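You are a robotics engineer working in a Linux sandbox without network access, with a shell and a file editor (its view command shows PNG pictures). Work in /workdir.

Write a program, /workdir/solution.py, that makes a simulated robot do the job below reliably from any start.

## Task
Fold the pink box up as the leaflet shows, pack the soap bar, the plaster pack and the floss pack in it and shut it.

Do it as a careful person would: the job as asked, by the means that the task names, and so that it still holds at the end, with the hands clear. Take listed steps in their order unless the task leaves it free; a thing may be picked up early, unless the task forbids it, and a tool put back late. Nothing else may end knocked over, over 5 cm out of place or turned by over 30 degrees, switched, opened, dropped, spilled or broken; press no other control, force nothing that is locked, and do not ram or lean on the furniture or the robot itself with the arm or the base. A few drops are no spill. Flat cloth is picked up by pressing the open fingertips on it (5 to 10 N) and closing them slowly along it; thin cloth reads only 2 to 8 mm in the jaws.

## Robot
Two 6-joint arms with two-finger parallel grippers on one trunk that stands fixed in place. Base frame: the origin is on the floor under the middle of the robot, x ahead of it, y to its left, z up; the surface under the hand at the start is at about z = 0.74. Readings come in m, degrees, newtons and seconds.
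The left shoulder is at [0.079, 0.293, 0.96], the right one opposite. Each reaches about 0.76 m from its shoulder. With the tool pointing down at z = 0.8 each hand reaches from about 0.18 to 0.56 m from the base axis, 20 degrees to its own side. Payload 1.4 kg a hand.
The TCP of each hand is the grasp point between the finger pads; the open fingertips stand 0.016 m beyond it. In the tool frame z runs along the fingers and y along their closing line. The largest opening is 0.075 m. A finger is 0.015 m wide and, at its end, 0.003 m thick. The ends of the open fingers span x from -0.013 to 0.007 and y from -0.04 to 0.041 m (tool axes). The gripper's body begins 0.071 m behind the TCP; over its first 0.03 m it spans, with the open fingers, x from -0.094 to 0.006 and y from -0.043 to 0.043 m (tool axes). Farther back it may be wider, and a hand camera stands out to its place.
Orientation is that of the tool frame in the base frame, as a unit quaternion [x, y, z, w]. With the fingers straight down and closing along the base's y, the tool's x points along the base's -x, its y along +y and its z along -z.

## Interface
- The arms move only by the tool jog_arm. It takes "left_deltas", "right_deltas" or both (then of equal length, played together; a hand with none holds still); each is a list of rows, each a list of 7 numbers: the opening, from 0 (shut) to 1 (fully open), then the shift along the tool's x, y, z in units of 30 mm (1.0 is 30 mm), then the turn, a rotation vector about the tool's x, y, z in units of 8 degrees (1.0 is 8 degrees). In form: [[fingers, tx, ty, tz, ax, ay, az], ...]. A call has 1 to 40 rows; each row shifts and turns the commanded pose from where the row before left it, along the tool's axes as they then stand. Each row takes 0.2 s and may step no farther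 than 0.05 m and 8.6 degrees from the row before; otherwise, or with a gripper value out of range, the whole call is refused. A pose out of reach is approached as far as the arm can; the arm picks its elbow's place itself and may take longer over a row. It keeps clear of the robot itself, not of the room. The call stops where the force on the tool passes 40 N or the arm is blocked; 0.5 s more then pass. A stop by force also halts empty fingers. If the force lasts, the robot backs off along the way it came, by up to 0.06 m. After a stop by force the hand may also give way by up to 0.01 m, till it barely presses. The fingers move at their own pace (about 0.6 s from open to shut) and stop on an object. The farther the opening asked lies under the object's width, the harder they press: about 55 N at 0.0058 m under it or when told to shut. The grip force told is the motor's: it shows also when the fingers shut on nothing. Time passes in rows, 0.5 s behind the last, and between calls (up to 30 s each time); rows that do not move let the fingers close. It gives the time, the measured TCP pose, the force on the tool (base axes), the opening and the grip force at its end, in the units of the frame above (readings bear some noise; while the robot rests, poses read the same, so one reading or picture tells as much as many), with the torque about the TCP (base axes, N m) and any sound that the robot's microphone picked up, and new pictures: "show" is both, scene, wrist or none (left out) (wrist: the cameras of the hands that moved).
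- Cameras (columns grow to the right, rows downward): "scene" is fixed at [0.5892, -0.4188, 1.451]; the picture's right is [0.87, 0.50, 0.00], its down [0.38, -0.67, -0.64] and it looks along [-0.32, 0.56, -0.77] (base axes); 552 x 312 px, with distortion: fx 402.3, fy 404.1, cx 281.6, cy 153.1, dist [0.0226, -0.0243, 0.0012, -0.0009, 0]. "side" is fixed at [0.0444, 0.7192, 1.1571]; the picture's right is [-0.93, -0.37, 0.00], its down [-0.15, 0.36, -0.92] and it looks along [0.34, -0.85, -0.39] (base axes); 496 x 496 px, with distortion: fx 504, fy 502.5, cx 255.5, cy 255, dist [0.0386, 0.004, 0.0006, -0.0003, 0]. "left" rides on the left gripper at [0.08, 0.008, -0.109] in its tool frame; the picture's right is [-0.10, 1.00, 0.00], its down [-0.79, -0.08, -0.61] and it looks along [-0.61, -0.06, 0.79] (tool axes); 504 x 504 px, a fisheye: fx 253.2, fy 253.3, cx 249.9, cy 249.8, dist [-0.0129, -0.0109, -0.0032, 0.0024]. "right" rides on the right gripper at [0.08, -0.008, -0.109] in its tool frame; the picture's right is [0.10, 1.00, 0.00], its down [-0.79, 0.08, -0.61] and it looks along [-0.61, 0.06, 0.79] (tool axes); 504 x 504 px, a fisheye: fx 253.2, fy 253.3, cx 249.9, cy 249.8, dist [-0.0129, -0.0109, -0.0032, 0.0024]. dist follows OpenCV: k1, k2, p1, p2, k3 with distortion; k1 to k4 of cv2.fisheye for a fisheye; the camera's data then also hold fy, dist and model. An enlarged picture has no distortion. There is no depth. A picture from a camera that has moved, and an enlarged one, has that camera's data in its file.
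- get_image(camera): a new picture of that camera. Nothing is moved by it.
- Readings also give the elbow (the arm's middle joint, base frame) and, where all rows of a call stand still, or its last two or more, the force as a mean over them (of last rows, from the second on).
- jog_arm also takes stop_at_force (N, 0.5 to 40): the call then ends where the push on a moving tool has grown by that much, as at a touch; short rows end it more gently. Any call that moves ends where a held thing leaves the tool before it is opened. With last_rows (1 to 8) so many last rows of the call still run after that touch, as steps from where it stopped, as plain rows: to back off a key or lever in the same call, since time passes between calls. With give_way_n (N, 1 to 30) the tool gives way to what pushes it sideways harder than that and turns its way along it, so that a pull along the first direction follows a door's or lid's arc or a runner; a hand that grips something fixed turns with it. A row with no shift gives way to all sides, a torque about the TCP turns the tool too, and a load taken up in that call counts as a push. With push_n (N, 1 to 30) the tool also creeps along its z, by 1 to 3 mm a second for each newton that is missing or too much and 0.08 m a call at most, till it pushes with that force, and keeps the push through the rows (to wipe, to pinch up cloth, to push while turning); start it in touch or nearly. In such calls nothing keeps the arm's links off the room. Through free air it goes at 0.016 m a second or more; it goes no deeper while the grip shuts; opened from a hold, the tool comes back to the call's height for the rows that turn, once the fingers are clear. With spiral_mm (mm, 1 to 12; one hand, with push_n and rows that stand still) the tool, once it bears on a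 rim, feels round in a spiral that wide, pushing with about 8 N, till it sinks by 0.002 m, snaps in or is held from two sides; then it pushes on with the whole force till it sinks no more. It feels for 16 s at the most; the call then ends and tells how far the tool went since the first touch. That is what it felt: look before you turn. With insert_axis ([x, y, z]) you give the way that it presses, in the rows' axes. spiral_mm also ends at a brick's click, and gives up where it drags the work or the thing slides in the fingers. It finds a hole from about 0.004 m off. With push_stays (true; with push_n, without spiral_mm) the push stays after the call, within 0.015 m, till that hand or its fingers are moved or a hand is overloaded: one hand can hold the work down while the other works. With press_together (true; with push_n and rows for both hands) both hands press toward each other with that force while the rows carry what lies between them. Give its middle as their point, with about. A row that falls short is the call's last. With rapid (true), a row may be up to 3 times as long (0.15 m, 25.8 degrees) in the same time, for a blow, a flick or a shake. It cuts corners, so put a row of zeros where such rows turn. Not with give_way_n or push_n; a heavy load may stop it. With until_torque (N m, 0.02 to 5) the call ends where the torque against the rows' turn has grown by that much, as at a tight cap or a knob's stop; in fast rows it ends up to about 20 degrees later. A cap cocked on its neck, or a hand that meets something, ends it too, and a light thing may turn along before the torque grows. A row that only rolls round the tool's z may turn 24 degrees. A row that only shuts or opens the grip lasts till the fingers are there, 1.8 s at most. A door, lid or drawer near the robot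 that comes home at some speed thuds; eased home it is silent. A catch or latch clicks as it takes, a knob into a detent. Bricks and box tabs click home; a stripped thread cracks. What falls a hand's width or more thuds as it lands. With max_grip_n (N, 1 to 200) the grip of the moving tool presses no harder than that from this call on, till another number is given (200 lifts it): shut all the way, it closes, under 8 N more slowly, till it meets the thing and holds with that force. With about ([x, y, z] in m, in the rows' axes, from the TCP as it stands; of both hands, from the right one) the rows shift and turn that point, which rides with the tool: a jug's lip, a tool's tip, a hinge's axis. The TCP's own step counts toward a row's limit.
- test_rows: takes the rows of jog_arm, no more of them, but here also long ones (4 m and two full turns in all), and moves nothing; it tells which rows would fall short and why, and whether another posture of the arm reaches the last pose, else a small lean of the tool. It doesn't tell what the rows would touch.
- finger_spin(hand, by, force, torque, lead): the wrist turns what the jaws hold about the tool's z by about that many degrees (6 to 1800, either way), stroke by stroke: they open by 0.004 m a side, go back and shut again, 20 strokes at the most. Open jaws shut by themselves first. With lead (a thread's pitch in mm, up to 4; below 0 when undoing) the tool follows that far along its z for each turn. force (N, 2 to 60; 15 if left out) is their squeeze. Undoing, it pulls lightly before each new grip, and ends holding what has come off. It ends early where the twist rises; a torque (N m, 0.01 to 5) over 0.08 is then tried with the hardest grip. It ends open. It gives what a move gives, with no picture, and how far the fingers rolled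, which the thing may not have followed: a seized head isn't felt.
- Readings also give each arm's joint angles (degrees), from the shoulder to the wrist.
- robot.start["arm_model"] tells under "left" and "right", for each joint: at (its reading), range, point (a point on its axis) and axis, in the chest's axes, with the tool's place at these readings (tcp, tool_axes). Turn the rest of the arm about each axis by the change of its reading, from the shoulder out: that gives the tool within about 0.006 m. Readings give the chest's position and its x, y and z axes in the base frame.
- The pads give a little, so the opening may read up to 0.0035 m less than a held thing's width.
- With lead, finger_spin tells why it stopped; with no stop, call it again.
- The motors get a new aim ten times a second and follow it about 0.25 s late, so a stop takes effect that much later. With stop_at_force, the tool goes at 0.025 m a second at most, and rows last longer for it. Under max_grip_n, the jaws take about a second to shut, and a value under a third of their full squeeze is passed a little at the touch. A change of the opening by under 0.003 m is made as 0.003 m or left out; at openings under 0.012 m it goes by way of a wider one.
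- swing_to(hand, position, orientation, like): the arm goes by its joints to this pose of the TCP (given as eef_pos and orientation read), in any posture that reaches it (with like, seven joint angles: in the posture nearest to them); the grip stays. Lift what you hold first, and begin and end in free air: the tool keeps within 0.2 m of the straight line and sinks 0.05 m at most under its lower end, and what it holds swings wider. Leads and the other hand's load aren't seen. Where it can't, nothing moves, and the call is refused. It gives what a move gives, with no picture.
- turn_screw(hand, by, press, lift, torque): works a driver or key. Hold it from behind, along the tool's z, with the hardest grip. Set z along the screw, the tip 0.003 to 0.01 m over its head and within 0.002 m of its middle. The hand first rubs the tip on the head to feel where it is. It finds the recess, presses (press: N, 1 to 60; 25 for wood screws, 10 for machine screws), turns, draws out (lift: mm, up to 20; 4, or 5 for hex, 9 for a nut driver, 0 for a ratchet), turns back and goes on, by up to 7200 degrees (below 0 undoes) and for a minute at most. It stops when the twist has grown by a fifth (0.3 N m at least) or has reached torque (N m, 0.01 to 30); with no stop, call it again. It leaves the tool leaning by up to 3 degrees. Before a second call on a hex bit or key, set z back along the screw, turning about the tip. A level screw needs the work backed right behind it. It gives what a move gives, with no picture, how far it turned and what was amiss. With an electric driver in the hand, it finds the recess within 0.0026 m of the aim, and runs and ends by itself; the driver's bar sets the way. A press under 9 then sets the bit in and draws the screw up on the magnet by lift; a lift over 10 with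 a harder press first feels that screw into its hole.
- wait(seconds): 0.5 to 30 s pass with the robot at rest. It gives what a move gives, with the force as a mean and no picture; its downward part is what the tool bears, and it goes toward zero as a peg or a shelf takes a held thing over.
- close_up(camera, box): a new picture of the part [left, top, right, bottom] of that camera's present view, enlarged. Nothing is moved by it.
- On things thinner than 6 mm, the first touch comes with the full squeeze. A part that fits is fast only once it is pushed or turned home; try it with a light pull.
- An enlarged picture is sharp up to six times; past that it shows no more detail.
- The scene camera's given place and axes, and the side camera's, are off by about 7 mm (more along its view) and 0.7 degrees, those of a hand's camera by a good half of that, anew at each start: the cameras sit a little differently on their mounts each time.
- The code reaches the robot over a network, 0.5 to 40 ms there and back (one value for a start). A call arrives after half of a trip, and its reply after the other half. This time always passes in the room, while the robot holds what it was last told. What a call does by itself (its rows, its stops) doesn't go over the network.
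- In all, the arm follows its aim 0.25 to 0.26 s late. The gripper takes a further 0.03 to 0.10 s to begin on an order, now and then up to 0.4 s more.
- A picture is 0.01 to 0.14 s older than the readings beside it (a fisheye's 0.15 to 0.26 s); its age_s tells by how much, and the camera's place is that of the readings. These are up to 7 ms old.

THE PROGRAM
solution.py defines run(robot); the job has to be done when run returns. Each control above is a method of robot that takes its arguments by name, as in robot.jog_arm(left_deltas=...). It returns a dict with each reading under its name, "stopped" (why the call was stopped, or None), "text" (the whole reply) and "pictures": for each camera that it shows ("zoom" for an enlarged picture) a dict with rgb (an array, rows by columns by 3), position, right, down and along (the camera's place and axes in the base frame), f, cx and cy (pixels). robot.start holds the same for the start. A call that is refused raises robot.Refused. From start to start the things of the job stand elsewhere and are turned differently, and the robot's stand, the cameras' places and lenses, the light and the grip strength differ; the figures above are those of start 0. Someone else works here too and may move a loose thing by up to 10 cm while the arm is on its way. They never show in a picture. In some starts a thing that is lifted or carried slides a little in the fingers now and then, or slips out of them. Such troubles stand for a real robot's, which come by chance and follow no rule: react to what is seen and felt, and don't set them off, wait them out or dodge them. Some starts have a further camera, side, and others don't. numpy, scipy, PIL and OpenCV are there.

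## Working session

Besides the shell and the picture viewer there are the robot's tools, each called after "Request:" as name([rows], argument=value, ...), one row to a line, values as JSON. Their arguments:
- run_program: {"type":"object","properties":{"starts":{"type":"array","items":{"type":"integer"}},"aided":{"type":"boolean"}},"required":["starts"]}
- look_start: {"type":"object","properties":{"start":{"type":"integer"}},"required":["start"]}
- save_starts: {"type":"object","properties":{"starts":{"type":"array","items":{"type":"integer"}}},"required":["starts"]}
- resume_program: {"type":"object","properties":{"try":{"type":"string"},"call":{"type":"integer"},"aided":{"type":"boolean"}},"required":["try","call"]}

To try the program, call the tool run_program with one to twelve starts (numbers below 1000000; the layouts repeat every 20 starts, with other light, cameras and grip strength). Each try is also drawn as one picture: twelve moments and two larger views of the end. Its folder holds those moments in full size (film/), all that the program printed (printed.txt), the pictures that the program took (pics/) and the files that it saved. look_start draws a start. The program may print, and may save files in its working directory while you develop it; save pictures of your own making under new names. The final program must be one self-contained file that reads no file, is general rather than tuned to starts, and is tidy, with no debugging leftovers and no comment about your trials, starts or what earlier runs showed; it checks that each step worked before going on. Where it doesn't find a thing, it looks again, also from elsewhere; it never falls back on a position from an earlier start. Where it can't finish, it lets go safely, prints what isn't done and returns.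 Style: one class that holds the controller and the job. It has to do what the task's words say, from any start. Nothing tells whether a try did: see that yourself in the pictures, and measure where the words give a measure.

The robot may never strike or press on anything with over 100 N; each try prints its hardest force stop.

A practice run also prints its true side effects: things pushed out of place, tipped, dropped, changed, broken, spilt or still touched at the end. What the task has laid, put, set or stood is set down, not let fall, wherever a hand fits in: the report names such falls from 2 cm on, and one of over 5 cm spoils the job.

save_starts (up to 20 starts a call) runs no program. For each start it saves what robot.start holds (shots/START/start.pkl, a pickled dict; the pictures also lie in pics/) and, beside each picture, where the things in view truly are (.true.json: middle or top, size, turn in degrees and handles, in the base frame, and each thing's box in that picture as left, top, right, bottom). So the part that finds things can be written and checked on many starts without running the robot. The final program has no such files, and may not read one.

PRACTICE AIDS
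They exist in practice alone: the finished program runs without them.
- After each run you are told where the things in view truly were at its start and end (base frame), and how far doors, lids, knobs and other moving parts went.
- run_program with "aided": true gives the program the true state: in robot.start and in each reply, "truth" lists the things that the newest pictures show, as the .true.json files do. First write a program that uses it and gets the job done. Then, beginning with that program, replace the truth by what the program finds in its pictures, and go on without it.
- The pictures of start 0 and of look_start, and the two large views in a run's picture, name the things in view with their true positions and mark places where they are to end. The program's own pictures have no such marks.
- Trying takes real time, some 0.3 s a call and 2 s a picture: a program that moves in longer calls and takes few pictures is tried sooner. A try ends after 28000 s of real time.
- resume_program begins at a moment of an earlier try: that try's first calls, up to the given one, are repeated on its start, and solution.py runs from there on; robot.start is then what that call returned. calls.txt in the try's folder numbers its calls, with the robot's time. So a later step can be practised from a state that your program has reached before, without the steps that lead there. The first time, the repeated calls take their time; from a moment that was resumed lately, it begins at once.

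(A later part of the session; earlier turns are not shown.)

Request:
run_program(starts=[24,25,26,28,29,32,34,35,36,38], aided=true)

```text
start 24: the program ran to its end; ended at 1441 s after 869 calls; force stops 0; side effects: none; picture: runs/067_start24/film.png
truly, at the start (base frame, m): pink box middle [0.481, -0.008, 0.741], turned 10.0 degrees; soap bar middle [0.652, 0.114, 0.75], turned -86.0 degrees; pink box inside top [0.48, -0.007, 0.743], turned 10.0 degrees; plaster pack middle [0.661, 0.0, 0.749], turned -90.0 degrees; floss pack middle [0.661, -0.11, 0.749], turned -88.0 degrees; pink box left front ear middle [0.389, -0.133, 0.741], turned to -0.0 degrees (shut 90.0, open 0.0); pink box left lid wing middle [0.346, 0.182, 0.741], turned to 0.0 degrees (shut 90.0, open 0.0); pink box left side middle [0.371, -0.027, 0.741], turned to 0.0 degrees (shut 90.0, open 0.0); pink box left back ear middle [0.354, 0.077, 0.741], turned to 0.0 degrees (shut 90.0, open 0.0); pink box lid middle [0.446, 0.196, 0.741], turned to 0.0 degrees (shut 90.0, open 0.0); pink box back wall middle [0.463, 0.096, 0.741], turned to -0.0 degrees (shut 90.0, open 0.0); pink box front wall middle [0.499, -0.113, 0.741], turned to -0.0 degrees (shut 90.0, open 0.0); pink box wall top middle [0.503, -0.141, 0.741], turned to -0.0 degrees (shut 90.0, open 0.0); pink box inner wall middle [0.508, -0.168, 0.741], turned to 0.0 degrees (shut 90.0, open 0.0); pink box lid flap middle [0.43, 0.291, 0.741], turned to 0.0 degrees (shut 90.0, open 0.0); pink box right lid wing middle [0.545, 0.216, 0.741], turned to 0.0 degrees (shut 90.0, open 0.0)
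truly, at the end (base frame, m): pink box middle [0.397, -0.037, 0.741], turned 0.0 degrees; soap bar middle [0.39, 0.009, 0.753], turned -1.0 degrees; pink box inside top [0.397, -0.036, 0.743], turned 0.0 degrees; plaster pack middle [0.358, -0.065, 0.752], turned 179.0 degrees; floss pack middle [0.433, -0.064, 0.752], turned -89.0 degrees; thread guard middle [0.387, -0.437, 0.762], turned 0.0 degrees; thread guard middle [0.387, -0.523, 0.762], turned 0.0 degrees; guard board middle [0.43, -0.48, 0.752], turned -90.0 degrees; thread guard middle [0.473, -0.437, 0.756], turned 0.0 degrees; pink box wall top middle [0.396, -0.116, 0.791], turned to 80.0 degrees (shut 90.0, open 0.0); pink box left front ear middle [0.339, -0.115, 0.766], turned to 89.6 degrees (shut 90.0, open 0.0); thread guard middle [0.473, -0.523, 0.756], turned 0.0 degrees; pink box front wall middle [0.396, -0.119, 0.766], turned to 89.5 degrees (shut 90.0, open 0.0); pink box inner wall middle [0.396, -0.112, 0.768], turned to 99.1 degrees (shut 90.0, open 0.0); pink box lid flap middle [0.396, -0.107, 0.764], turned to 84.9 degrees (shut 90.0, open 0.0); pink box right front ear middle [0.453, -0.116, 0.766], turned to 89.6 degrees (shut 90.0, open 0.0)
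truly, parts that move: pink box left front ear turns from 90 (shut) to 0 (open) degrees: -0 at the start, -5.1 to 164 on the way, 89.6 at the end; pink box left lid wing turns from 90 (shut) to 0 (open) degrees: 0 at the start, 0 to 156.7 on the way, 90.9 at the end; pink box left side turns from 90 (shut) to 0 (open) degrees: 0 at the start, 0 to 137 on the way, 89.7 at the end; pink box left back ear turns from 90 (shut) to 0 (open) degrees: 0 at the start, -5.1 to 164.3 on the way, 89.8 at the end; pink box lid turns from 90 (shut) to 0 (open) degrees: 0 at the start, -0.3 to 94.9 on the way, 94.9 at the end; pink box back wall turns from 90 (shut) to 0 (open) degrees: -0 at the start, -0.9 to 90.7 on the way, 87.6 at the end; pink box front wall turns from 90 (shut) to 0 (open) degrees: -0 at the start, -0.1 to 90.7 on the way, 89.5 at the end; pink box wall top turns from 90 (shut) to 0 (open) degrees: -0 at the start, -0.3 to 80.7 on the way, 80 at the end

start 25: the program ran to its end; ended at 548 s after 332 calls; force stops 2, the hardest at 40 N; side effects: none; picture: runs/067_start25/film.png
truly, at the start (base frame, m): pink box middle [0.329, -0.015, 0.741], turned 7.0 degrees; soap bar middle [0.549, 0.208, 0.75], turned 98.0 degrees; pink box inside top [0.329, -0.014, 0.743], turned 7.0 degrees; plaster pack middle [0.529, 0.059, 0.749], turned -75.0 degrees; floss pack middle [0.548, -0.097, 0.749], turned -102.0 degrees; pink box inner wall middle [0.349, -0.176, 0.741], turned to 0.0 degrees (shut 90.0, open 0.0); pink box wall top middle [0.345, -0.149, 0.741], turned to -0.0 degrees (shut 90.0, open 0.0); pink box front wall middle [0.342, -0.121, 0.741], turned to -0.0 degrees (shut 90.0, open 0.0); pink box right front ear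 middle [0.452, -0.109, 0.741], turned to -0.0 degrees (shut 90.0, open 0.0); pink box left front ear middle [0.232, -0.136, 0.741], turned to -0.0 degrees (shut 90.0, open 0.0); pink box right side middle [0.439, -0.002, 0.741], turned to 0.0 degrees (shut 90.0, open 0.0); pink box lid middle [0.304, 0.19, 0.741], turned to 0.0 degrees (shut 90.0, open 0.0); pink box left side middle [0.219, -0.029, 0.741], turned to 0.0 degrees (shut 90.0, open 0.0); pink box back wall middle [0.316, 0.09, 0.741], turned to -0.0 degrees (shut 90.0, open 0.0); pink box left lid wing middle [0.203, 0.181, 0.741], turned to 0.0 degrees (shut 90.0, open 0.0); pink box right lid wing middle [0.403, 0.206, 0.741], turned to 0.0 degrees (shut 90.0, open 0.0)
truly, at the end (base frame, m): pink box middle [0.349, -0.023, 0.742], turned 10.0 degrees; soap bar middle [0.549, 0.208, 0.75], turned 98.0 degrees; pink box inside top [0.349, -0.021, 0.743], turned 10.0 degrees; plaster pack middle [0.529, 0.059, 0.749], turned -75.0 degrees; floss pack middle [0.548, -0.097, 0.749], turned -102.0 degrees; pink box lid flap middle [0.297, 0.276, 0.742], turned to 0.0 degrees (shut 90.0, open 0.0); thread guard middle [0.287, -0.437, 0.762], turned 0.0 degrees; thread guard middle [0.373, -0.437, 0.756], turned 0.0 degrees; guard board middle [0.33, -0.48, 0.752], turned -90.0 degrees; pink box lid middle [0.314, 0.181, 0.741], turned to 0.0 degrees (shut 90.0, open 0.0); thread guard middle [0.287, -0.523, 0.762], turned 0.0 degrees; pink box right lid wing middle [0.413, 0.201, 0.742], turned to 0.2 degrees (shut 90.0, open 0.0); thread guard middle [0.373, -0.523, 0.756], turned 0.0 degrees; pink box left lid wing middle [0.214, 0.167, 0.742], turned to 0.0 degrees (shut 90.0, open 0.0); pink box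 inner wall middle [0.377, -0.182, 0.742], turned to -0.0 degrees (shut 90.0, open 0.0); spare wheel middle [0.49, -0.42, 0.752], turned 0.0 degrees
truly, parts that move: pink box inner wall turns from 90 (shut) to 0 (open) degrees: 0 at the start, 0 to 0 on the way, -0 at the end; pink box wall top turns from 90 (shut) to 0 (open) degrees: -0 at the start, -0 to -0 on the way, -0 at the end; pink box front wall turns from 90 (shut) to 0 (open) degrees: -0 at the start, -0 to 0.1 on the way, 0 at the end; pink box right front ear turns from 90 (shut) to 0 (open) degrees: -0 at the start, -0 to -0 on the way, -0 at the end; pink box left front ear turns from 90 (shut) to 0 (open) degrees: -0 at the start, -0 to 0.1 on the way, -0 at the end; pink box right side turns from 90 (shut) to 0 (open) degrees: 0 at the start, 0 to 44.8 on the way, 20.4 at the end; pink box lid turns from 90 (shut) to 0 (open) degrees: 0 at the start, 0 to 0 on the way, 0 at the end; pink box left side turns from 90 (shut) to 0 (open) degrees: 0 at the start, 0 to 0.1 on the way, 0.1 at the end

start 26: the program ran to its end; ended at 1507 s after 976 calls; force stops 1, the hardest at 40 N; side effects: none; picture: runs/067_start26/film.png
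truly, at the start (base frame, m): pink box middle [0.288, 0.081, 0.741], turned 23.0 degrees; soap bar middle [0.502, 0.191, 0.75], turned -96.0 degrees; pink box inside top [0.287, 0.083, 0.743], turned 23.0 degrees; plaster pack middle [0.505, 0.039, 0.749], turned -98.0 degrees; floss pack middle [0.453, -0.12, 0.749], turned -66.0 degrees; pink box right back ear middle [0.347, 0.222, 0.741], turned to 0.0 degrees (shut 90.0, open 0.0); pink box right lid wing middle [0.297, 0.315, 0.741], turned to 0.0 degrees (shut 90.0, open 0.0); pink box back wall middle [0.245, 0.179, 0.741], turned to -0.0 degrees (shut 90.0, open 0.0); pink box lid middle [0.205, 0.271, 0.741], turned to -0.0 degrees (shut 90.0, open 0.0); pink box left front ear middle [0.229, -0.061, 0.741], turned to -0.0 degrees (shut 90.0, open 0.0); pink box right side middle [0.39, 0.126, 0.741], turned to 0.0 degrees (shut 90.0, open 0.0); pink box wall top middle [0.341, -0.042, 0.741], turned to -0.0 degrees (shut 90.0, open 0.0); pink box front wall middle [0.33, -0.016, 0.741], turned to -0.0 degrees (shut 90.0, open 0.0); pink box inner wall middle [0.352, -0.067, 0.741], turned to -0.0 degrees (shut 90.0, open 0.0); pink box left side middle [0.186, 0.037, 0.741], turned to 0.0 degrees (shut 90.0, open 0.0); pink box lid flap middle [0.167, 0.36, 0.741], turned to 0.0 degrees (shut 90.0, open 0.0)
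truly, at the end (base frame, m): pink box middle [0.347, -0.037, 0.741], turned 0.0 degrees; soap bar middle [0.344, 0.009, 0.753], turned 0.0 degrees; pink box inside top [0.347, -0.036, 0.743], turned 0.0 degrees; plaster pack middle [0.312, -0.062, 0.752], turned 0.0 degrees; floss pack middle [0.384, -0.066, 0.752], turned -180.0 degrees; thread guard middle [0.323, -0.387, 0.756], turned 0.0 degrees; thread guard middle [0.237, -0.387, 0.762], turned 0.0 degrees; guard board middle [0.28, -0.43, 0.752], turned -90.0 degrees; thread guard middle [0.323, -0.473, 0.756], turned 0.0 degrees; thread guard middle [0.237, -0.473, 0.762], turned 0.0 degrees; spare wheel middle [0.44, -0.37, 0.752], turned 0.0 degrees; spare wheel middle [0.44, -0.495, 0.752], turned 0.0 degrees; pink box wall top middle [0.347, -0.116, 0.791], turned to 78.9 degrees (shut 90.0, open 0.0); pink box left front ear middle [0.29, -0.116, 0.766], turned to 89.6 degrees (shut 90.0, open 0.0); pink box front wall middle [0.347, -0.119, 0.766], turned to 89.5 degrees (shut 90.0, open 0.0); pink box inner wall middle [0.347, -0.112, 0.768], turned to 100.1 degrees (shut 90.0, open 0.0)
truly, parts that move: pink box right back ear turns from 90 (shut) to 0 (open) degrees: 0 at the start, -1.6 to 166 on the way, 89.5 at the end; pink box right lid wing turns from 90 (shut) to 0 (open) degrees: 0 at the start, 0 to 157.3 on the way, 91.8 at the end; pink box back wall turns from 90 (shut) to 0 (open) degrees: -0 at the start, -1.3 to 90.7 on the way, 87.6 at the end; pink box lid turns from 90 (shut) to 0 (open) degrees: -0 at the start, -0.4 to 94.9 on the way, 94.9 at the end; pink box left front ear turns from 90 (shut) to 0 (open) degrees: -0 at the start, -5.1 to 165.2 on the way, 89.6 at the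 end; pink box right side turns from 90 (shut) to 0 (open) degrees: 0 at the start, 0 to 135.1 on the way, 91.5 at the end; pink box wall top turns from 90 (shut) to 0 (open) degrees: -0 at the start, -0.3 to 80.3 on the way, 78.9 at the end; pink box front wall turns from 90 (shut) to 0 (open) degrees: -0 at the start, -0.1 to 90.8 on the way, 89.5 at the end

start 28: the program ran to its end; ended at 1256 s after 792 calls; force stops 0; side effects: none; picture: runs/067_start28/film.png
truly, at the start (base frame, m): pink box middle [0.388, 0.067, 0.741], turned -7.0 degrees; soap bar middle [0.6, 0.198, 0.75], turned -83.0 degrees; pink box inside top [0.388, 0.069, 0.743], turned -7.0 degrees; plaster pack middle [0.589, 0.036, 0.749], turned -93.0 degrees; floss pack middle [0.52, -0.118, 0.749], turned 55.0 degrees; pink box wall top middle [0.373, -0.066, 0.741], turned to -0.0 degrees (shut 90.0, open 0.0); pink box inner wall middle [0.37, -0.093, 0.741], turned to 0.0 degrees (shut 90.0, open 0.0); pink box front wall middle [0.376, -0.038, 0.741], turned to -0.0 degrees (shut 90.0, open 0.0); pink box left front ear middle [0.265, -0.027, 0.741], turned to -0.0 degrees (shut 90.0, open 0.0); pink box left back ear middle [0.29, 0.185, 0.741], turned to 0.0 degrees (shut 90.0, open 0.0); pink box back wall middle [0.4, 0.173, 0.741], turned to -0.0 degrees (shut 90.0, open 0.0); pink box left lid wing middle [0.312, 0.288, 0.741], turned to 0.0 degrees (shut 90.0, open 0.0); pink box lid middle [0.412, 0.273, 0.741], turned to 0.0 degrees (shut 90.0, open 0.0); pink box left side middle [0.278, 0.08, 0.741], turned to 0.0 degrees (shut 90.0, open 0.0); pink box right front ear middle [0.486, -0.052, 0.741], turned to -0.0 degrees (shut 90.0, open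 0.0); pink box lid flap middle [0.423, 0.369, 0.741], turned to 0.0 degrees (shut 90.0, open 0.0)
truly, at the end (base frame, m): pink box middle [0.372, -0.042, 0.741], turned -1.0 degrees; soap bar middle [0.366, 0.003, 0.753], turned 0.0 degrees; pink box inside top [0.372, -0.04, 0.743], turned -1.0 degrees; plaster pack middle [0.337, -0.065, 0.752], turned 0.0 degrees; floss pack middle [0.41, -0.071, 0.752], turned 0.0 degrees; thread guard middle [0.337, -0.387, 0.762], turned 0.0 degrees; thread guard middle [0.337, -0.473, 0.762], turned 0.0 degrees; thread guard middle [0.423, -0.387, 0.756], turned 0.0 degrees; guard board middle [0.38, -0.43, 0.752], turned -90.0 degrees; thread guard middle [0.423, -0.473, 0.756], turned 0.0 degrees; pink box wall top middle [0.371, -0.12, 0.791], turned to 79.7 degrees (shut 90.0, open 0.0); pink box left front ear middle [0.313, -0.119, 0.766], turned to 89.6 degrees (shut 90.0, open 0.0); pink box front wall middle [0.371, -0.123, 0.766], turned to 89.5 degrees (shut 90.0, open 0.0); spare wheel middle [0.54, -0.37, 0.752], turned 0.0 degrees; pink box inner wall middle [0.371, -0.116, 0.768], turned to 99.4 degrees (shut 90.0, open 0.0); pink box lid flap middle [0.371, -0.112, 0.764], turned to 85.5 degrees (shut 90.0, open 0.0)
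truly, parts that move: pink box wall top turns from 90 (shut) to 0 (open) degrees: -0 at the start, -0.6 to 80.4 on the way, 79.7 at the end; pink box inner wall turns from 90 (shut) to 0 (open) degrees: 0 at the start, -0.1 to 125.9 on the way, 99.4 at the end; pink box front wall turns from 90 (shut) to 0 (open) degrees: -0 at the start, -0.1 to 90.7 on the way, 89.5 at the end; pink box left front ear turns from 90 (shut) to 0 (open) degrees: -0 at the start, -4.1 to 165.7 on the way, 89.6 at the end; pink box left back ear turns from 90 (shut) to 0 (open) degrees: 0 at the start, -4 to 165 on the way, 90.5 at the end; pink box back wall turns from 90 (shut) to 0 (open) degrees: -0 at the start, -0.9 to 90.8 on the way, 88.1 at the end; pink box left lid wing turns from 90 (shut) to 0 (open) degrees: 0 at the start, 0 to 156.4 on the way, 90.8 at the end; pink box lid turns from 90 (shut) to 0 (open) degrees: 0 at the start, -0.4 to 94.4 on the way, 94.4 at the end

start 29: the program ran to its end; ended at 1349 s after 842 calls; force stops 1, the hardest at 40 N; side effects: none; picture: runs/067_start29/film.png
truly, at the start (base frame, m): pink box middle [0.413, -0.05, 0.741], turned 0.0 degrees; soap bar middle [0.602, 0.194, 0.75], turned -98.0 degrees; pink box inside top [0.413, -0.048, 0.743], turned 0.0 degrees; plaster pack middle [0.596, 0.064, 0.749], turned -96.0 degrees; floss pack middle [0.607, -0.034, 0.749], turned -93.0 degrees; pink box left front ear middle [0.302, -0.158, 0.741], turned to -0.0 degrees (shut 90.0, open 0.0); pink box left side middle [0.302, -0.05, 0.741], turned to 0.0 degrees (shut 90.0, open 0.0); pink box front wall middle [0.413, -0.156, 0.741], turned to -0.0 degrees (shut 90.0, open 0.0); pink box wall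 top middle [0.413, -0.184, 0.741], turned to -0.0 degrees (shut 90.0, open 0.0); pink box inner wall middle [0.413, -0.212, 0.741], turned to 0.0 degrees (shut 90.0, open 0.0); pink box left back ear middle [0.302, 0.056, 0.741], turned to 0.0 degrees (shut 90.0, open 0.0); pink box left lid wing middle [0.312, 0.16, 0.741], turned to 0.0 degrees (shut 90.0, open 0.0); pink box back wall middle [0.413, 0.056, 0.741], turned to -0.0 degrees (shut 90.0, open 0.0); pink box right front ear middle [0.524, -0.157, 0.741], turned to -0.0 degrees (shut 90.0, open 0.0); pink box right side middle [0.524, -0.05, 0.741], turned to 0.0 degrees (shut 90.0, open 0.0); pink box lid middle [0.413, 0.157, 0.741], turned to 0.0 degrees (shut 90.0, open 0.0)
truly, at the end (base frame, m): pink box middle [0.359, -0.046, 0.741], turned -1.0 degrees; soap bar middle [0.354, -0.001, 0.753], turned -2.0 degrees; pink box inside top [0.359, -0.044, 0.743], turned -1.0 degrees; plaster pack middle [0.322, -0.068, 0.752], turned -1.0 degrees; floss pack middle [0.398, -0.074, 0.752], turned -89.0 degrees; thread guard middle [0.337, -0.387, 0.762], turned 0.0 degrees; thread guard middle [0.337, -0.473, 0.762], turned 0.0 degrees; guard board middle [0.38, -0.43, 0.752], turned -90.0 degrees; thread guard middle [0.423, -0.387, 0.756], turned 0.0 degrees; thread guard middle [0.423, -0.473, 0.756], turned 0.0 degrees; pink box wall top middle [0.358, -0.124, 0.791], turned to 81.1 degrees (shut 90.0, open 0.0); pink box left front ear middle [0.3, -0.124, 0.766], turned to 89.6 degrees (shut 90.0, open 0.0); pink box front wall middle [0.358, -0.128, 0.766], turned to 89.5 degrees (shut 90.0, open 0.0); pink box inner wall middle [0.358, -0.121, 0.767], turned to 97.9 degrees (shut 90.0, open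 0.0); pink box lid flap middle [0.358, -0.116, 0.764], turned to 84.8 degrees (shut 90.0, open 0.0); spare wheel middle [0.54, -0.37, 0.752], turned 0.0 degrees
truly, parts that move: pink box left front ear turns from 90 (shut) to 0 (open) degrees: -0 at the start, -4 to 165.5 on the way, 89.6 at the end; pink box left side turns from 90 (shut) to 0 (open) degrees: 0 at the start, 0 to 136.4 on the way, 89.7 at the end; pink box front wall turns from 90 (shut) to 0 (open) degrees: -0 at the start, -0.1 to 90.7 on the way, 89.5 at the end; pink box wall top turns from 90 (shut) to 0 (open) degrees: -0 at the start, -0.8 to 81.6 on the way, 81.1 at the end; pink box inner wall turns from 90 (shut) to 0 (open) degrees: 0 at the start, 0 to 126.9 on the way, 97.9 at the end; pink box left back ear turns from 90 (shut) to 0 (open) degrees: 0 at the start, -4 to 162.9 on the way, 89.6 at the end; pink box left lid wing turns from 90 (shut) to 0 (open) degrees: 0 at the start, 0 to 159.6 on the way, 92.7 at the end; pink box back wall turns from 90 (shut) to 0 (open) degrees: -0 at the start, -1.1 to 90.7 on the way, 87.6 at the end

start 32: the program ran to its end; ended at 1344 s after 856 calls; force stops 0; side effects: none; picture: runs/067_start32/film.png
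truly, at the start (base frame, m): pink box middle [0.296, -0.041, 0.741], turned -4.0 degrees; soap bar middle [0.505, 0.155, 0.75], turned -89.0 degrees; pink box inside top [0.296, -0.039, 0.743], turned -4.0 degrees; plaster pack middle [0.479, 0.058, 0.749], turned -95.0 degrees; floss pack middle [0.494, -0.128, 0.749], turned -88.0 degrees; pink box front wall middle [0.289, -0.147, 0.741], turned to -0.0 degrees (shut 90.0, open 0.0); pink box wall top middle [0.287, -0.175, 0.741], turned to -0.0 degrees (shut 90.0, open 0.0); pink box back wall middle [0.304, 0.065, 0.741], turned to -0.0 degrees (shut 90.0, open 0.0); pink box lid middle [0.311, 0.166, 0.741], turned to 0.0 degrees (shut 90.0, open 0.0); pink box inner wall middle [0.285, -0.202, 0.741], turned to 0.0 degrees (shut 90.0, open 0.0); pink box right front ear middle [0.399, -0.156, 0.741], turned to -0.0 degrees (shut 90.0, open 0.0); pink box right lid wing middle [0.412, 0.162, 0.741], turned to 0.0 degrees (shut 90.0, open 0.0); pink box right back ear middle [0.415, 0.057, 0.741], turned to 0.0 degrees (shut 90.0, open 0.0); pink box right side middle [0.407, -0.049, 0.741], turned to 0.0 degrees (shut 90.0, open 0.0); pink box left lid wing middle [0.211, 0.176, 0.741], turned to 0.0 degrees (shut 90.0, open 0.0); pink box left front ear middle [0.178, -0.14, 0.741], turned to -0.0 degrees (shut 90.0, open 0.0)
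truly, at the end (base frame, m): pink box middle [0.343, -0.018, 0.741], turned -3.0 degrees; soap bar middle [0.339, 0.027, 0.753], turned -3.0 degrees; pink box inside top [0.343, -0.017, 0.743], turned -3.0 degrees; plaster pack middle [0.306, -0.043, 0.752], turned -3.0 degrees; floss pack middle [0.38, -0.05, 0.752], turned 178.0 degrees; thread guard middle [0.323, -0.437, 0.756], turned 0.0 degrees; thread guard middle [0.237, -0.437, 0.762], turned 0.0 degrees; guard board middle [0.28, -0.48, 0.752], turned -90.0 degrees; thread guard middle [0.323, -0.523, 0.756], turned 0.0 degrees; spare wheel middle [0.44, -0.42, 0.752], turned 0.0 degrees; thread guard middle [0.237, -0.523, 0.762], turned 0.0 degrees; spare wheel middle [0.44, -0.545, 0.752], turned 0.0 degrees; pink box wall top middle [0.339, -0.097, 0.791], turned to 80.6 degrees (shut 90.0, open 0.0); pink box front wall middle [0.339, -0.1, 0.766], turned to 89.5 degrees (shut 90.0, open 0.0); pink box left front ear middle [0.282, -0.094, 0.766], turned to 89.6 degrees (shut 90.0, open 0.0); pink box inner wall middle [0.34, -0.093, 0.767], turned to 98.5 degrees (shut 90.0, open 0.0)
truly, parts that move: pink box front wall turns from 90 (shut) to 0 (open) degrees: -0 at the start, -0.1 to 90.6 on the way, 89.5 at the end; pink box wall top turns from 90 (shut) to 0 (open) degrees: -0 at the start, -0.6 to 81.1 on the way, 80.6 at the end; pink box back wall turns from 90 (shut) to 0 (open) degrees: -0 at the start, -1.9 to 90.6 on the way, 87.6 at the end; pink box lid turns from 90 (shut) to 0 (open) degrees: 0 at the start, -0.3 to 94.9 on the way, 94.9 at the end; pink box inner wall turns from 90 (shut) to 0 (open) degrees: 0 at the start, 0 to 125.7 on the way, 98.5 at the end; pink box right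 front ear turns from 90 (shut) to 0 (open) degrees: -0 at the start, -3.2 to 165.6 on the way, 89.6 at the end; pink box right lid wing turns from 90 (shut) to 0 (open) degrees: 0 at the start, 0 to 154.2 on the way, 90.1 at the end; pink box right back ear turns from 90 (shut) to 0 (open) degrees: 0 at the start, -3.2 to 163.9 on the way, 89.5 at the end

start 34: the program ran to its end; ended at 1431 s after 922 calls; force stops 4, the hardest at 40 N; side effects: none; picture: runs/067_start34/film.png
truly, at the start (base frame, m): pink box middle [0.302, -0.099, 0.741], turned -3.0 degrees; soap bar middle [0.496, 0.018, 0.75], turned -110.0 degrees; pink box inside top [0.302, -0.097, 0.743], turned -3.0 degrees; plaster pack middle [0.5, -0.128, 0.749], turned -101.0 degrees; floss pack middle [0.496, -0.24, 0.749], turned -105.0 degrees; pink box back wall middle [0.309, 0.008, 0.741], turned to -0.0 degrees (shut 90.0, open 0.0); pink box right front ear middle [0.406, -0.213, 0.741], turned to -0.0 degrees (shut 90.0, open 0.0); pink box inner wall middle [0.292, -0.26, 0.741], turned to 0.0 degrees (shut 90.0, open 0.0); pink box wall top middle [0.294, -0.232, 0.741], turned to -0.0 degrees (shut 90.0, open 0.0); pink box left back ear middle [0.198, 0.014, 0.741], turned to 0.0 degrees (shut 90.0, open 0.0); pink box front wall middle [0.296, -0.205, 0.741], turned to -0.0 degrees (shut 90.0, open 0.0); pink box lid middle [0.315, 0.108, 0.741], turned to 0.0 degrees (shut 90.0, open 0.0); pink box left lid wing middle [0.214, 0.118, 0.741], turned to 0.0 degrees (shut 90.0, open 0.0); pink box left side middle [0.191, -0.092, 0.741], turned to 0.0 degrees (shut 90.0, open 0.0); pink box right back ear middle [0.419, 0.0, 0.741], turned to 0.0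 degrees (shut 90.0, open 0.0); pink box right side middle [0.413, -0.105, 0.741], turned to 0.0 degrees (shut 90.0, open 0.0)
truly, at the end (base frame, m): pink box middle [0.241, -0.129, 0.741], turned -1.0 degrees; soap bar middle [0.24, -0.086, 0.753], turned 0.0 degrees; pink box inside top [0.241, -0.127, 0.743], turned -1.0 degrees; plaster pack middle [0.208, -0.156, 0.752], turned -178.0 degrees; floss pack middle [0.279, -0.157, 0.752], turned 179.0 degrees; pink box wall top middle [0.24, -0.208, 0.791], turned to 78.8 degrees (shut 90.0, open 0.0); pink box front wall middle [0.24, -0.211, 0.766], turned to 89.5 degrees (shut 90.0, open 0.0); pink box inner wall middle [0.24, -0.204, 0.768], turned to 100.2 degrees (shut 90.0, open 0.0); pink box left front ear middle [0.182, -0.207, 0.767], turned to 89.6 degrees (shut 90.0, open 0.0); pink box right front ear middle [0.297, -0.208, 0.765], turned to 89.6 degrees (shut 90.0, open 0.0); pink box left side middle [0.154, -0.128, 0.766], turned to 88.7 degrees (shut 90.0, open 0.0); pink box right side middle [0.327, -0.13, 0.766], turned to 91.0 degrees (shut 90.0, open 0.0); pink box left back ear middle [0.183, -0.051, 0.767], turned to 92.4 degrees (shut 90.0, open 0.0); pink box right back ear middle [0.301, -0.054, 0.765], turned to 94.0 degrees (shut 90.0, open 0.0); pink box back wall middle [0.243, -0.028, 0.757], turned to 37.6 degrees (shut 90.0, open 0.0); pink box lid flap middle [0.245, 0.111, 0.884], turned to 60.5 degrees (shut 90.0, open 0.0)
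truly, parts that move: pink box back wall turns from 90 (shut) to 0 (open) degrees: -0 at the start, -1.3 to 90.6 on the way, 37.6 at the end; pink box right front ear turns from 90 (shut) to 0 (open) degrees: -0 at the start, -2.4 to 166.4 on the way, 89.6 at the end; pink box inner wall turns from 90 (shut) to 0 (open) degrees: 0 at the start, -0.1 to 126.8 on the way, 100.2 at the end; pink box wall top turns from 90 (shut) to 0 (open) degrees: -0 at the start, -0.6 to 80.6 on the way, 78.8 at the end; pink box left back ear turns from 90 (shut) to 0 (open) degrees: 0 at the start, -6.4 to 163 on the way, 92.4 at the end; pink box front wall turns from 90 (shut) to 0 (open) degrees: -0 at the start, -0.1 to 90.7 on the way, 89.5 at the end; pink box lid turns from 90 (shut) to 0 (open) degrees: 0 at the start, -0.6 to 12 on the way, -0.6 at the end; pink box left lid wing turns from 90 (shut) to 0 (open) degrees: 0 at the start, 0 to 157.8 on the way, 92.5 at the end

start 35: the program ran to its end; ended at 1364 s after 844 calls; force stops 0; side effects: none; picture: runs/067_start35/film.png
truly, at the start (base frame, m): pink box middle [0.427, -0.083, 0.741], turned 4.0 degrees; soap bar middle [0.649, 0.071, 0.75], turned -92.0 degrees; pink box inside top [0.427, -0.081, 0.743], turned 4.0 degrees; plaster pack middle [0.625, -0.111, 0.749], turned -117.0 degrees; floss pack middle [0.577, -0.261, 0.749], turned -77.0 degrees; pink box left back ear middle [0.309, 0.015, 0.741], turned to 0.0 degrees (shut 90.0, open 0.0); pink box left lid wing middle [0.312, 0.12, 0.741], turned to 0.0 degrees (shut 90.0, open 0.0); pink box left side middle [0.316, -0.09, 0.741], turned to 0.0 degrees (shut 90.0, open 0.0); pink box back wall middle [0.42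, 0.023, 0.741], turned to -0.0 degrees (shut 90.0, open 0.0); pink box lid middle [0.413, 0.124, 0.741], turned to 0.0 degrees (shut 90.0, open 0.0); pink box left front ear middle [0.324, -0.197, 0.741], turned to -0.0 degrees (shut 90.0, open 0.0); pink box inner wall middle [0.438, -0.244, 0.741], turned to 0.0 degrees (shut 90.0, open 0.0); pink box wall top middle [0.436, -0.216, 0.741], turned to -0.0 degrees (shut 90.0, open 0.0); pink box front wall middle [0.434, -0.189, 0.741], turned to -0.0 degrees (shut 90.0, open 0.0); pink box lid flap middle [0.406, 0.22, 0.741], turned to 0.0 degrees (shut 90.0, open 0.0); pink box right lid wing middle [0.513, 0.134, 0.741], turned to 0.0 degrees (shut 90.0, open 0.0)
truly, at the end (base frame, m): pink box middle [0.4, -0.029, 0.741], turned 0.0 degrees; soap bar middle [0.395, 0.015, 0.753], turned -1.0 degrees; pink box inside top [0.4, -0.028, 0.743], turned 0.0 degrees; plaster pack middle [0.364, -0.059, 0.752], turned -179.0 degrees; floss pack middle [0.435, -0.058, 0.752], turned 1.0 degrees; thread guard middle [0.387, -0.537, 0.762], turned 0.0 degrees; pink box wall top middle [0.401, -0.108, 0.791], turned to 80.2 degrees (shut 90.0, open 0.0); pink box left front ear middle [0.343, -0.108, 0.766], turned to 89.6 degrees (shut 90.0, open 0.0); thread guard middle [0.473, -0.537, 0.756], turned 0.0 degrees; pink box front wall middle [0.401, -0.111, 0.766], turned to 89.5 degrees (shut 90.0, open 0.0); pink box inner wall middle [0.401, -0.104, 0.768], turned to 98.8 degrees (shut 90.0, open 0.0); pink box lid flap middle [0.401, -0.099, 0.764], turned to 84.9 degrees (shut 90.0, open 0.0); guard board middle [0.43, -0.58, 0.752], turned -90.0 degrees; thread guard middle [0.387, -0.623, 0.762], turned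 0.0 degrees; pink box right front ear middle [0.457, -0.107, 0.765], turned to 89.6 degrees (shut 90.0, open 0.0); teal t-shirt middle [0.545, 0.513, 0.762], its own corners (two of the hem, then the upper outer ends) [[0.489, 0.467, 0.756], [0.492, 0.499, 0.741], [0.548, 0.484, 0.741], [0.491, 0.616, 0.741]], the middle of its top edge [0.579, 0.528, 0.744], 23% lying open
truly, parts that move: pink box left back ear turns from 90 (shut) to 0 (open) degrees: 0 at the start, -4.9 to 160.7 on the way, 89.7 at the end; pink box left lid wing turns from 90 (shut) to 0 (open) degrees: 0 at the start, 0 to 160.4 on the way, 93 at the end; pink box left side turns from 90 (shut) to 0 (open) degrees: 0 at the start, 0 to 136.9 on the way, 89.7 at the end; pink box back wall turns from 90 (shut) to 0 (open) degrees: -0 at the start, -1.3 to 90.7 on the way, 87.6 at the end; pink box lid turns from 90 (shut) to 0 (open) degrees: 0 at the start, -0.5 to 94.9 on the way, 94.9 at the end; pink box left front ear turns from 90 (shut) to 0 (open) degrees: -0 at the start, -4.9 to 163.8 on the way, 89.6 at the end; pink box inner wall turns from 90 (shut) to 0 (open) degrees: 0 at the start, -0.1 to 125.4 on the way, 98.8 at the end; pink box wall top turns from 90 (shut) to 0 (open) degrees: -0 at the start, -0.5 to 80.8 on the way, 80.2 at the end

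start 36: the program ran to its end; ended at 1258 s after 792 calls; force stops 0; side effects: none; picture: runs/067_start36/film.png
truly, at the start (base frame, m): pink box middle [0.351, 0.019, 0.741], turned 18.0 degrees; soap bar middle [0.552, 0.071, 0.75], turned -108.0 degrees; pink box inside top [0.351, 0.021, 0.743], turned 18.0 degrees; plaster pack middle [0.556, -0.09, 0.749], turned -88.0 degrees; floss pack middle [0.468, -0.211, 0.749], turned -110.0 degrees; pink box back wall middle [0.319, 0.121, 0.741], turned to -0.0 degrees (shut 90.0, open 0.0); pink box left back ear middle [0.213, 0.086, 0.741], turned to 0.0 degrees (shut 90.0, open 0.0); pink box left front ear middle [0.278, -0.117, 0.741], turned to -0.0 degrees (shut 90.0, open 0.0); pink box lid middle [0.288, 0.217, 0.741], turned to -0.0 degrees (shut 90.0, open 0.0); pink box right back ear middle [0.425, 0.154, 0.741], turned to 0.0 degrees (shut 90.0, open 0.0); pink box left side middle [0.245, -0.015, 0.741], turned to 0.0 degrees (shut 90.0, open 0.0); pink box inner wall middle [0.401, -0.135, 0.741], turned to -0.0 degrees (shut 90.0, open 0.0); pink box wall top middle [0.392, -0.108, 0.741], turned to -0.0 degrees (shut 90.0, open 0.0); pink box left lid wing middle [0.191, 0.189, 0.741], turned to 0.0 degrees (shut 90.0, open 0.0); pink box right side middle [0.457, 0.053, 0.741], turned to 0.0 degrees (shut 90.0, open 0.0); pink box front wall middle [0.384, -0.082, 0.741], turned to -0.0 degrees (shut 90.0, open 0.0)
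truly, at the end (base frame, m): pink box middle [0.357, -0.038, 0.741], turned -1.0 degrees; soap bar middle [0.355, 0.004, 0.753], turned 0.0 degrees; pink box inside top [0.358, -0.037, 0.743], turned -1.0 degrees; plaster pack middle [0.323, -0.067, 0.752], turned 179.0 degrees; floss pack middle [0.394, -0.068, 0.752], turned 180.0 degrees; thread guard middle [0.287, -0.487, 0.762], turned 0.0 degrees; thread guard middle [0.373, -0.487, 0.756], turned 0.0 degrees; guard board middle [0.33, -0.53, 0.752], turned -90.0 degrees; thread guard middle [0.287, -0.573, 0.762], turned 0.0 degrees; pink box wall top middle [0.356, -0.117, 0.791], turned to 79.6 degrees (shut 90.0, open 0.0); thread guard middle [0.373, -0.573, 0.756], turned 0.0 degrees; pink box left front ear middle [0.298, -0.116, 0.766], turned to 89.6 degrees (shut 90.0, open 0.0); spare wheel middle [0.49, -0.47, 0.752], turned 0.0 degrees; pink box front wall middle [0.356, -0.12, 0.766], turned to 89.5 degrees (shut 90.0, open 0.0); pink box inner wall middle [0.356, -0.113, 0.768], turned to 99.4 degrees (shut 90.0, open 0.0); teal t-shirt middle [0.445, 0.563, 0.762], its own corners (two of the hem, then the upper outer ends) [[0.389, 0.517, 0.756], [0.392, 0.549, 0.741], [0.448, 0.534, 0.741], [0.391, 0.666, 0.741]], the middle of its top edge [0.479, 0.578, 0.744], 23% lying open
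truly, parts that move: pink box back wall turns from 90 (shut) to 0 (open) degrees: -0 at the start, -1.5 to 90.8 on the way, 87.6 at the end; pink box left back ear turns from 90 (shut) to 0 (open) degrees: 0 at the start, -5.4 to 164.8 on the way, 89.7 at the end; pink box left front ear turns from 90 (shut) to 0 (open) degrees: -0 at the start, -5.4 to 164.4 on the way, 89.6 at the end; pink box lid turns from 90 (shut) to 0 (open) degrees: -0 at the start, -0.3 to 94.9 on the way, 94.9 at the end; pink box right back ear turns from 90 (shut) to 0 (open) degrees: 0 at the start, -2.6 to 168.6 on the way, 89.5 at the end; pink box left side turns from 90 (shut) to 0 (open) degrees: 0 at the start, 0 to 137.1 on the way, 89.7 at the end; pink box inner wall turns from 90 (shut) to 0 (open) degrees: -0 at the start, -0 to 125.9 on the way, 99.4 at the end; pink box wall top turns from 90 (shut) to 0 (open) degrees: -0 at the start, -0.3 to 80.4 on the way, 79.6 at the end

start 38: the program ran to its end; ended at 1224 s after 762 calls; force stops 0; side effects: none; picture: runs/067_start38/film.png
truly, at the start (base frame, m): pink box middle [0.352, 0.038, 0.741], turned 6.0 degrees; soap bar middle [0.553, 0.132, 0.75], turned -90.0 degrees; pink box inside top [0.352, 0.039, 0.743], turned 6.0 degrees; plaster pack middle [0.556, 0.004, 0.749], turned -99.0 degrees; floss pack middle [0.537, -0.106, 0.749], turned -109.0 degrees; pink box back wall middle [0.341, 0.143, 0.741], turned to -0.0 degrees (shut 90.0, open 0.0); pink box inner wall middle [0.368, -0.123, 0.741], turned to 0.0 degrees (shut 90.0, open 0.0); pink box wall top middle [0.366, -0.096, 0.741], turned to -0.0 degrees (shut 90.0, open 0.0); pink box front wall middle [0.363, -0.068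, 0.741], turned to -0.0 degrees (shut 90.0, open 0.0); pink box left front ear middle [0.252, -0.081, 0.741], turned to -0.0 degrees (shut 90.0, open 0.0); pink box left back ear middle [0.23, 0.131, 0.741], turned to 0.0 degrees (shut 90.0, open 0.0); pink box lid middle [0.33, 0.244, 0.741], turned to 0.0 degrees (shut 90.0, open 0.0); pink box left side middle [0.241, 0.026, 0.741], turned to 0.0 degrees (shut 90.0, open 0.0); pink box left lid wing middle [0.23, 0.237, 0.741], turned to 0.0 degrees (shut 90.0, open 0.0); pink box right back ear middle [0.451, 0.154, 0.741], turned to 0.0 degrees (shut 90.0, open 0.0); pink box right front ear middle [0.473, -0.058, 0.741], turned to -0.0 degrees (shut 90.0, open 0.0)
truly, at the end (base frame, m): pink box middle [0.37, -0.032, 0.741], turned 1.0 degrees; soap bar middle [0.365, 0.011, 0.753], turned 1.0 degrees; pink box inside top [0.37, -0.03, 0.743], turned 1.0 degrees; plaster pack middle [0.332, -0.06, 0.752], turned -178.0 degrees; floss pack middle [0.405, -0.061, 0.752], turned -179.0 degrees; thread guard middle [0.287, -0.437, 0.762], turned 0.0 degrees; thread guard middle [0.373, -0.437, 0.756], turned 0.0 degrees; guard board middle [0.33, -0.48, 0.752], turned -90.0 degrees; thread guard middle [0.287, -0.523, 0.762], turned 0.0 degrees; thread guard middle [0.373, -0.523, 0.756], turned 0.0 degrees; spare wheel middle [0.49, -0.42, 0.752], turned 0.0 degrees; pink box wall top middle [0.371, -0.111, 0.791], turned to 79.9 degrees (shut 90.0, open 0.0); pink box left front ear middle [0.314, -0.112, 0.766], turned to 89.6 degrees (shut 90.0, open 0.0); pink box front wall middle [0.371, -0.114, 0.766], turned to 89.5 degrees (shut 90.0, open 0.0); pink box inner wall middle [0.371, -0.107, 0.768],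 turned to 99.2 degrees (shut 90.0, open 0.0); pink box lid flap middle [0.371, -0.102, 0.764], turned to 84.9 degrees (shut 90.0, open 0.0)
truly, parts that move: pink box back wall turns from 90 (shut) to 0 (open) degrees: -0 at the start, -1.1 to 90.7 on the way, 87.6 at the end; pink box inner wall turns from 90 (shut) to 0 (open) degrees: 0 at the start, -0.2 to 126.3 on the way, 99.2 at the end; pink box wall top turns from 90 (shut) to 0 (open) degrees: -0 at the start, -0.6 to 80.8 on the way, 79.9 at the end; pink box front wall turns from 90 (shut) to 0 (open) degrees: -0 at the start, -0.1 to 90.7 on the way, 89.5 at the end; pink box left front ear turns from 90 (shut) to 0 (open) degrees: -0 at the start, -5 to 164.5 on the way, 89.6 at the end; pink box left back ear turns from 90 (shut) to 0 (open) degrees: 0 at the start, -5 to 164.1 on the way, 89.7 at the end; pink box lid turns from 90 (shut) to 0 (open) degrees: 0 at the start, -0.4 to 94.9 on the way, 94.9 at the end; pink box left side turns from 90 (shut) to 0 (open) degrees: 0 at the start, 0 to 137 on the way, 89.7 at the end
```

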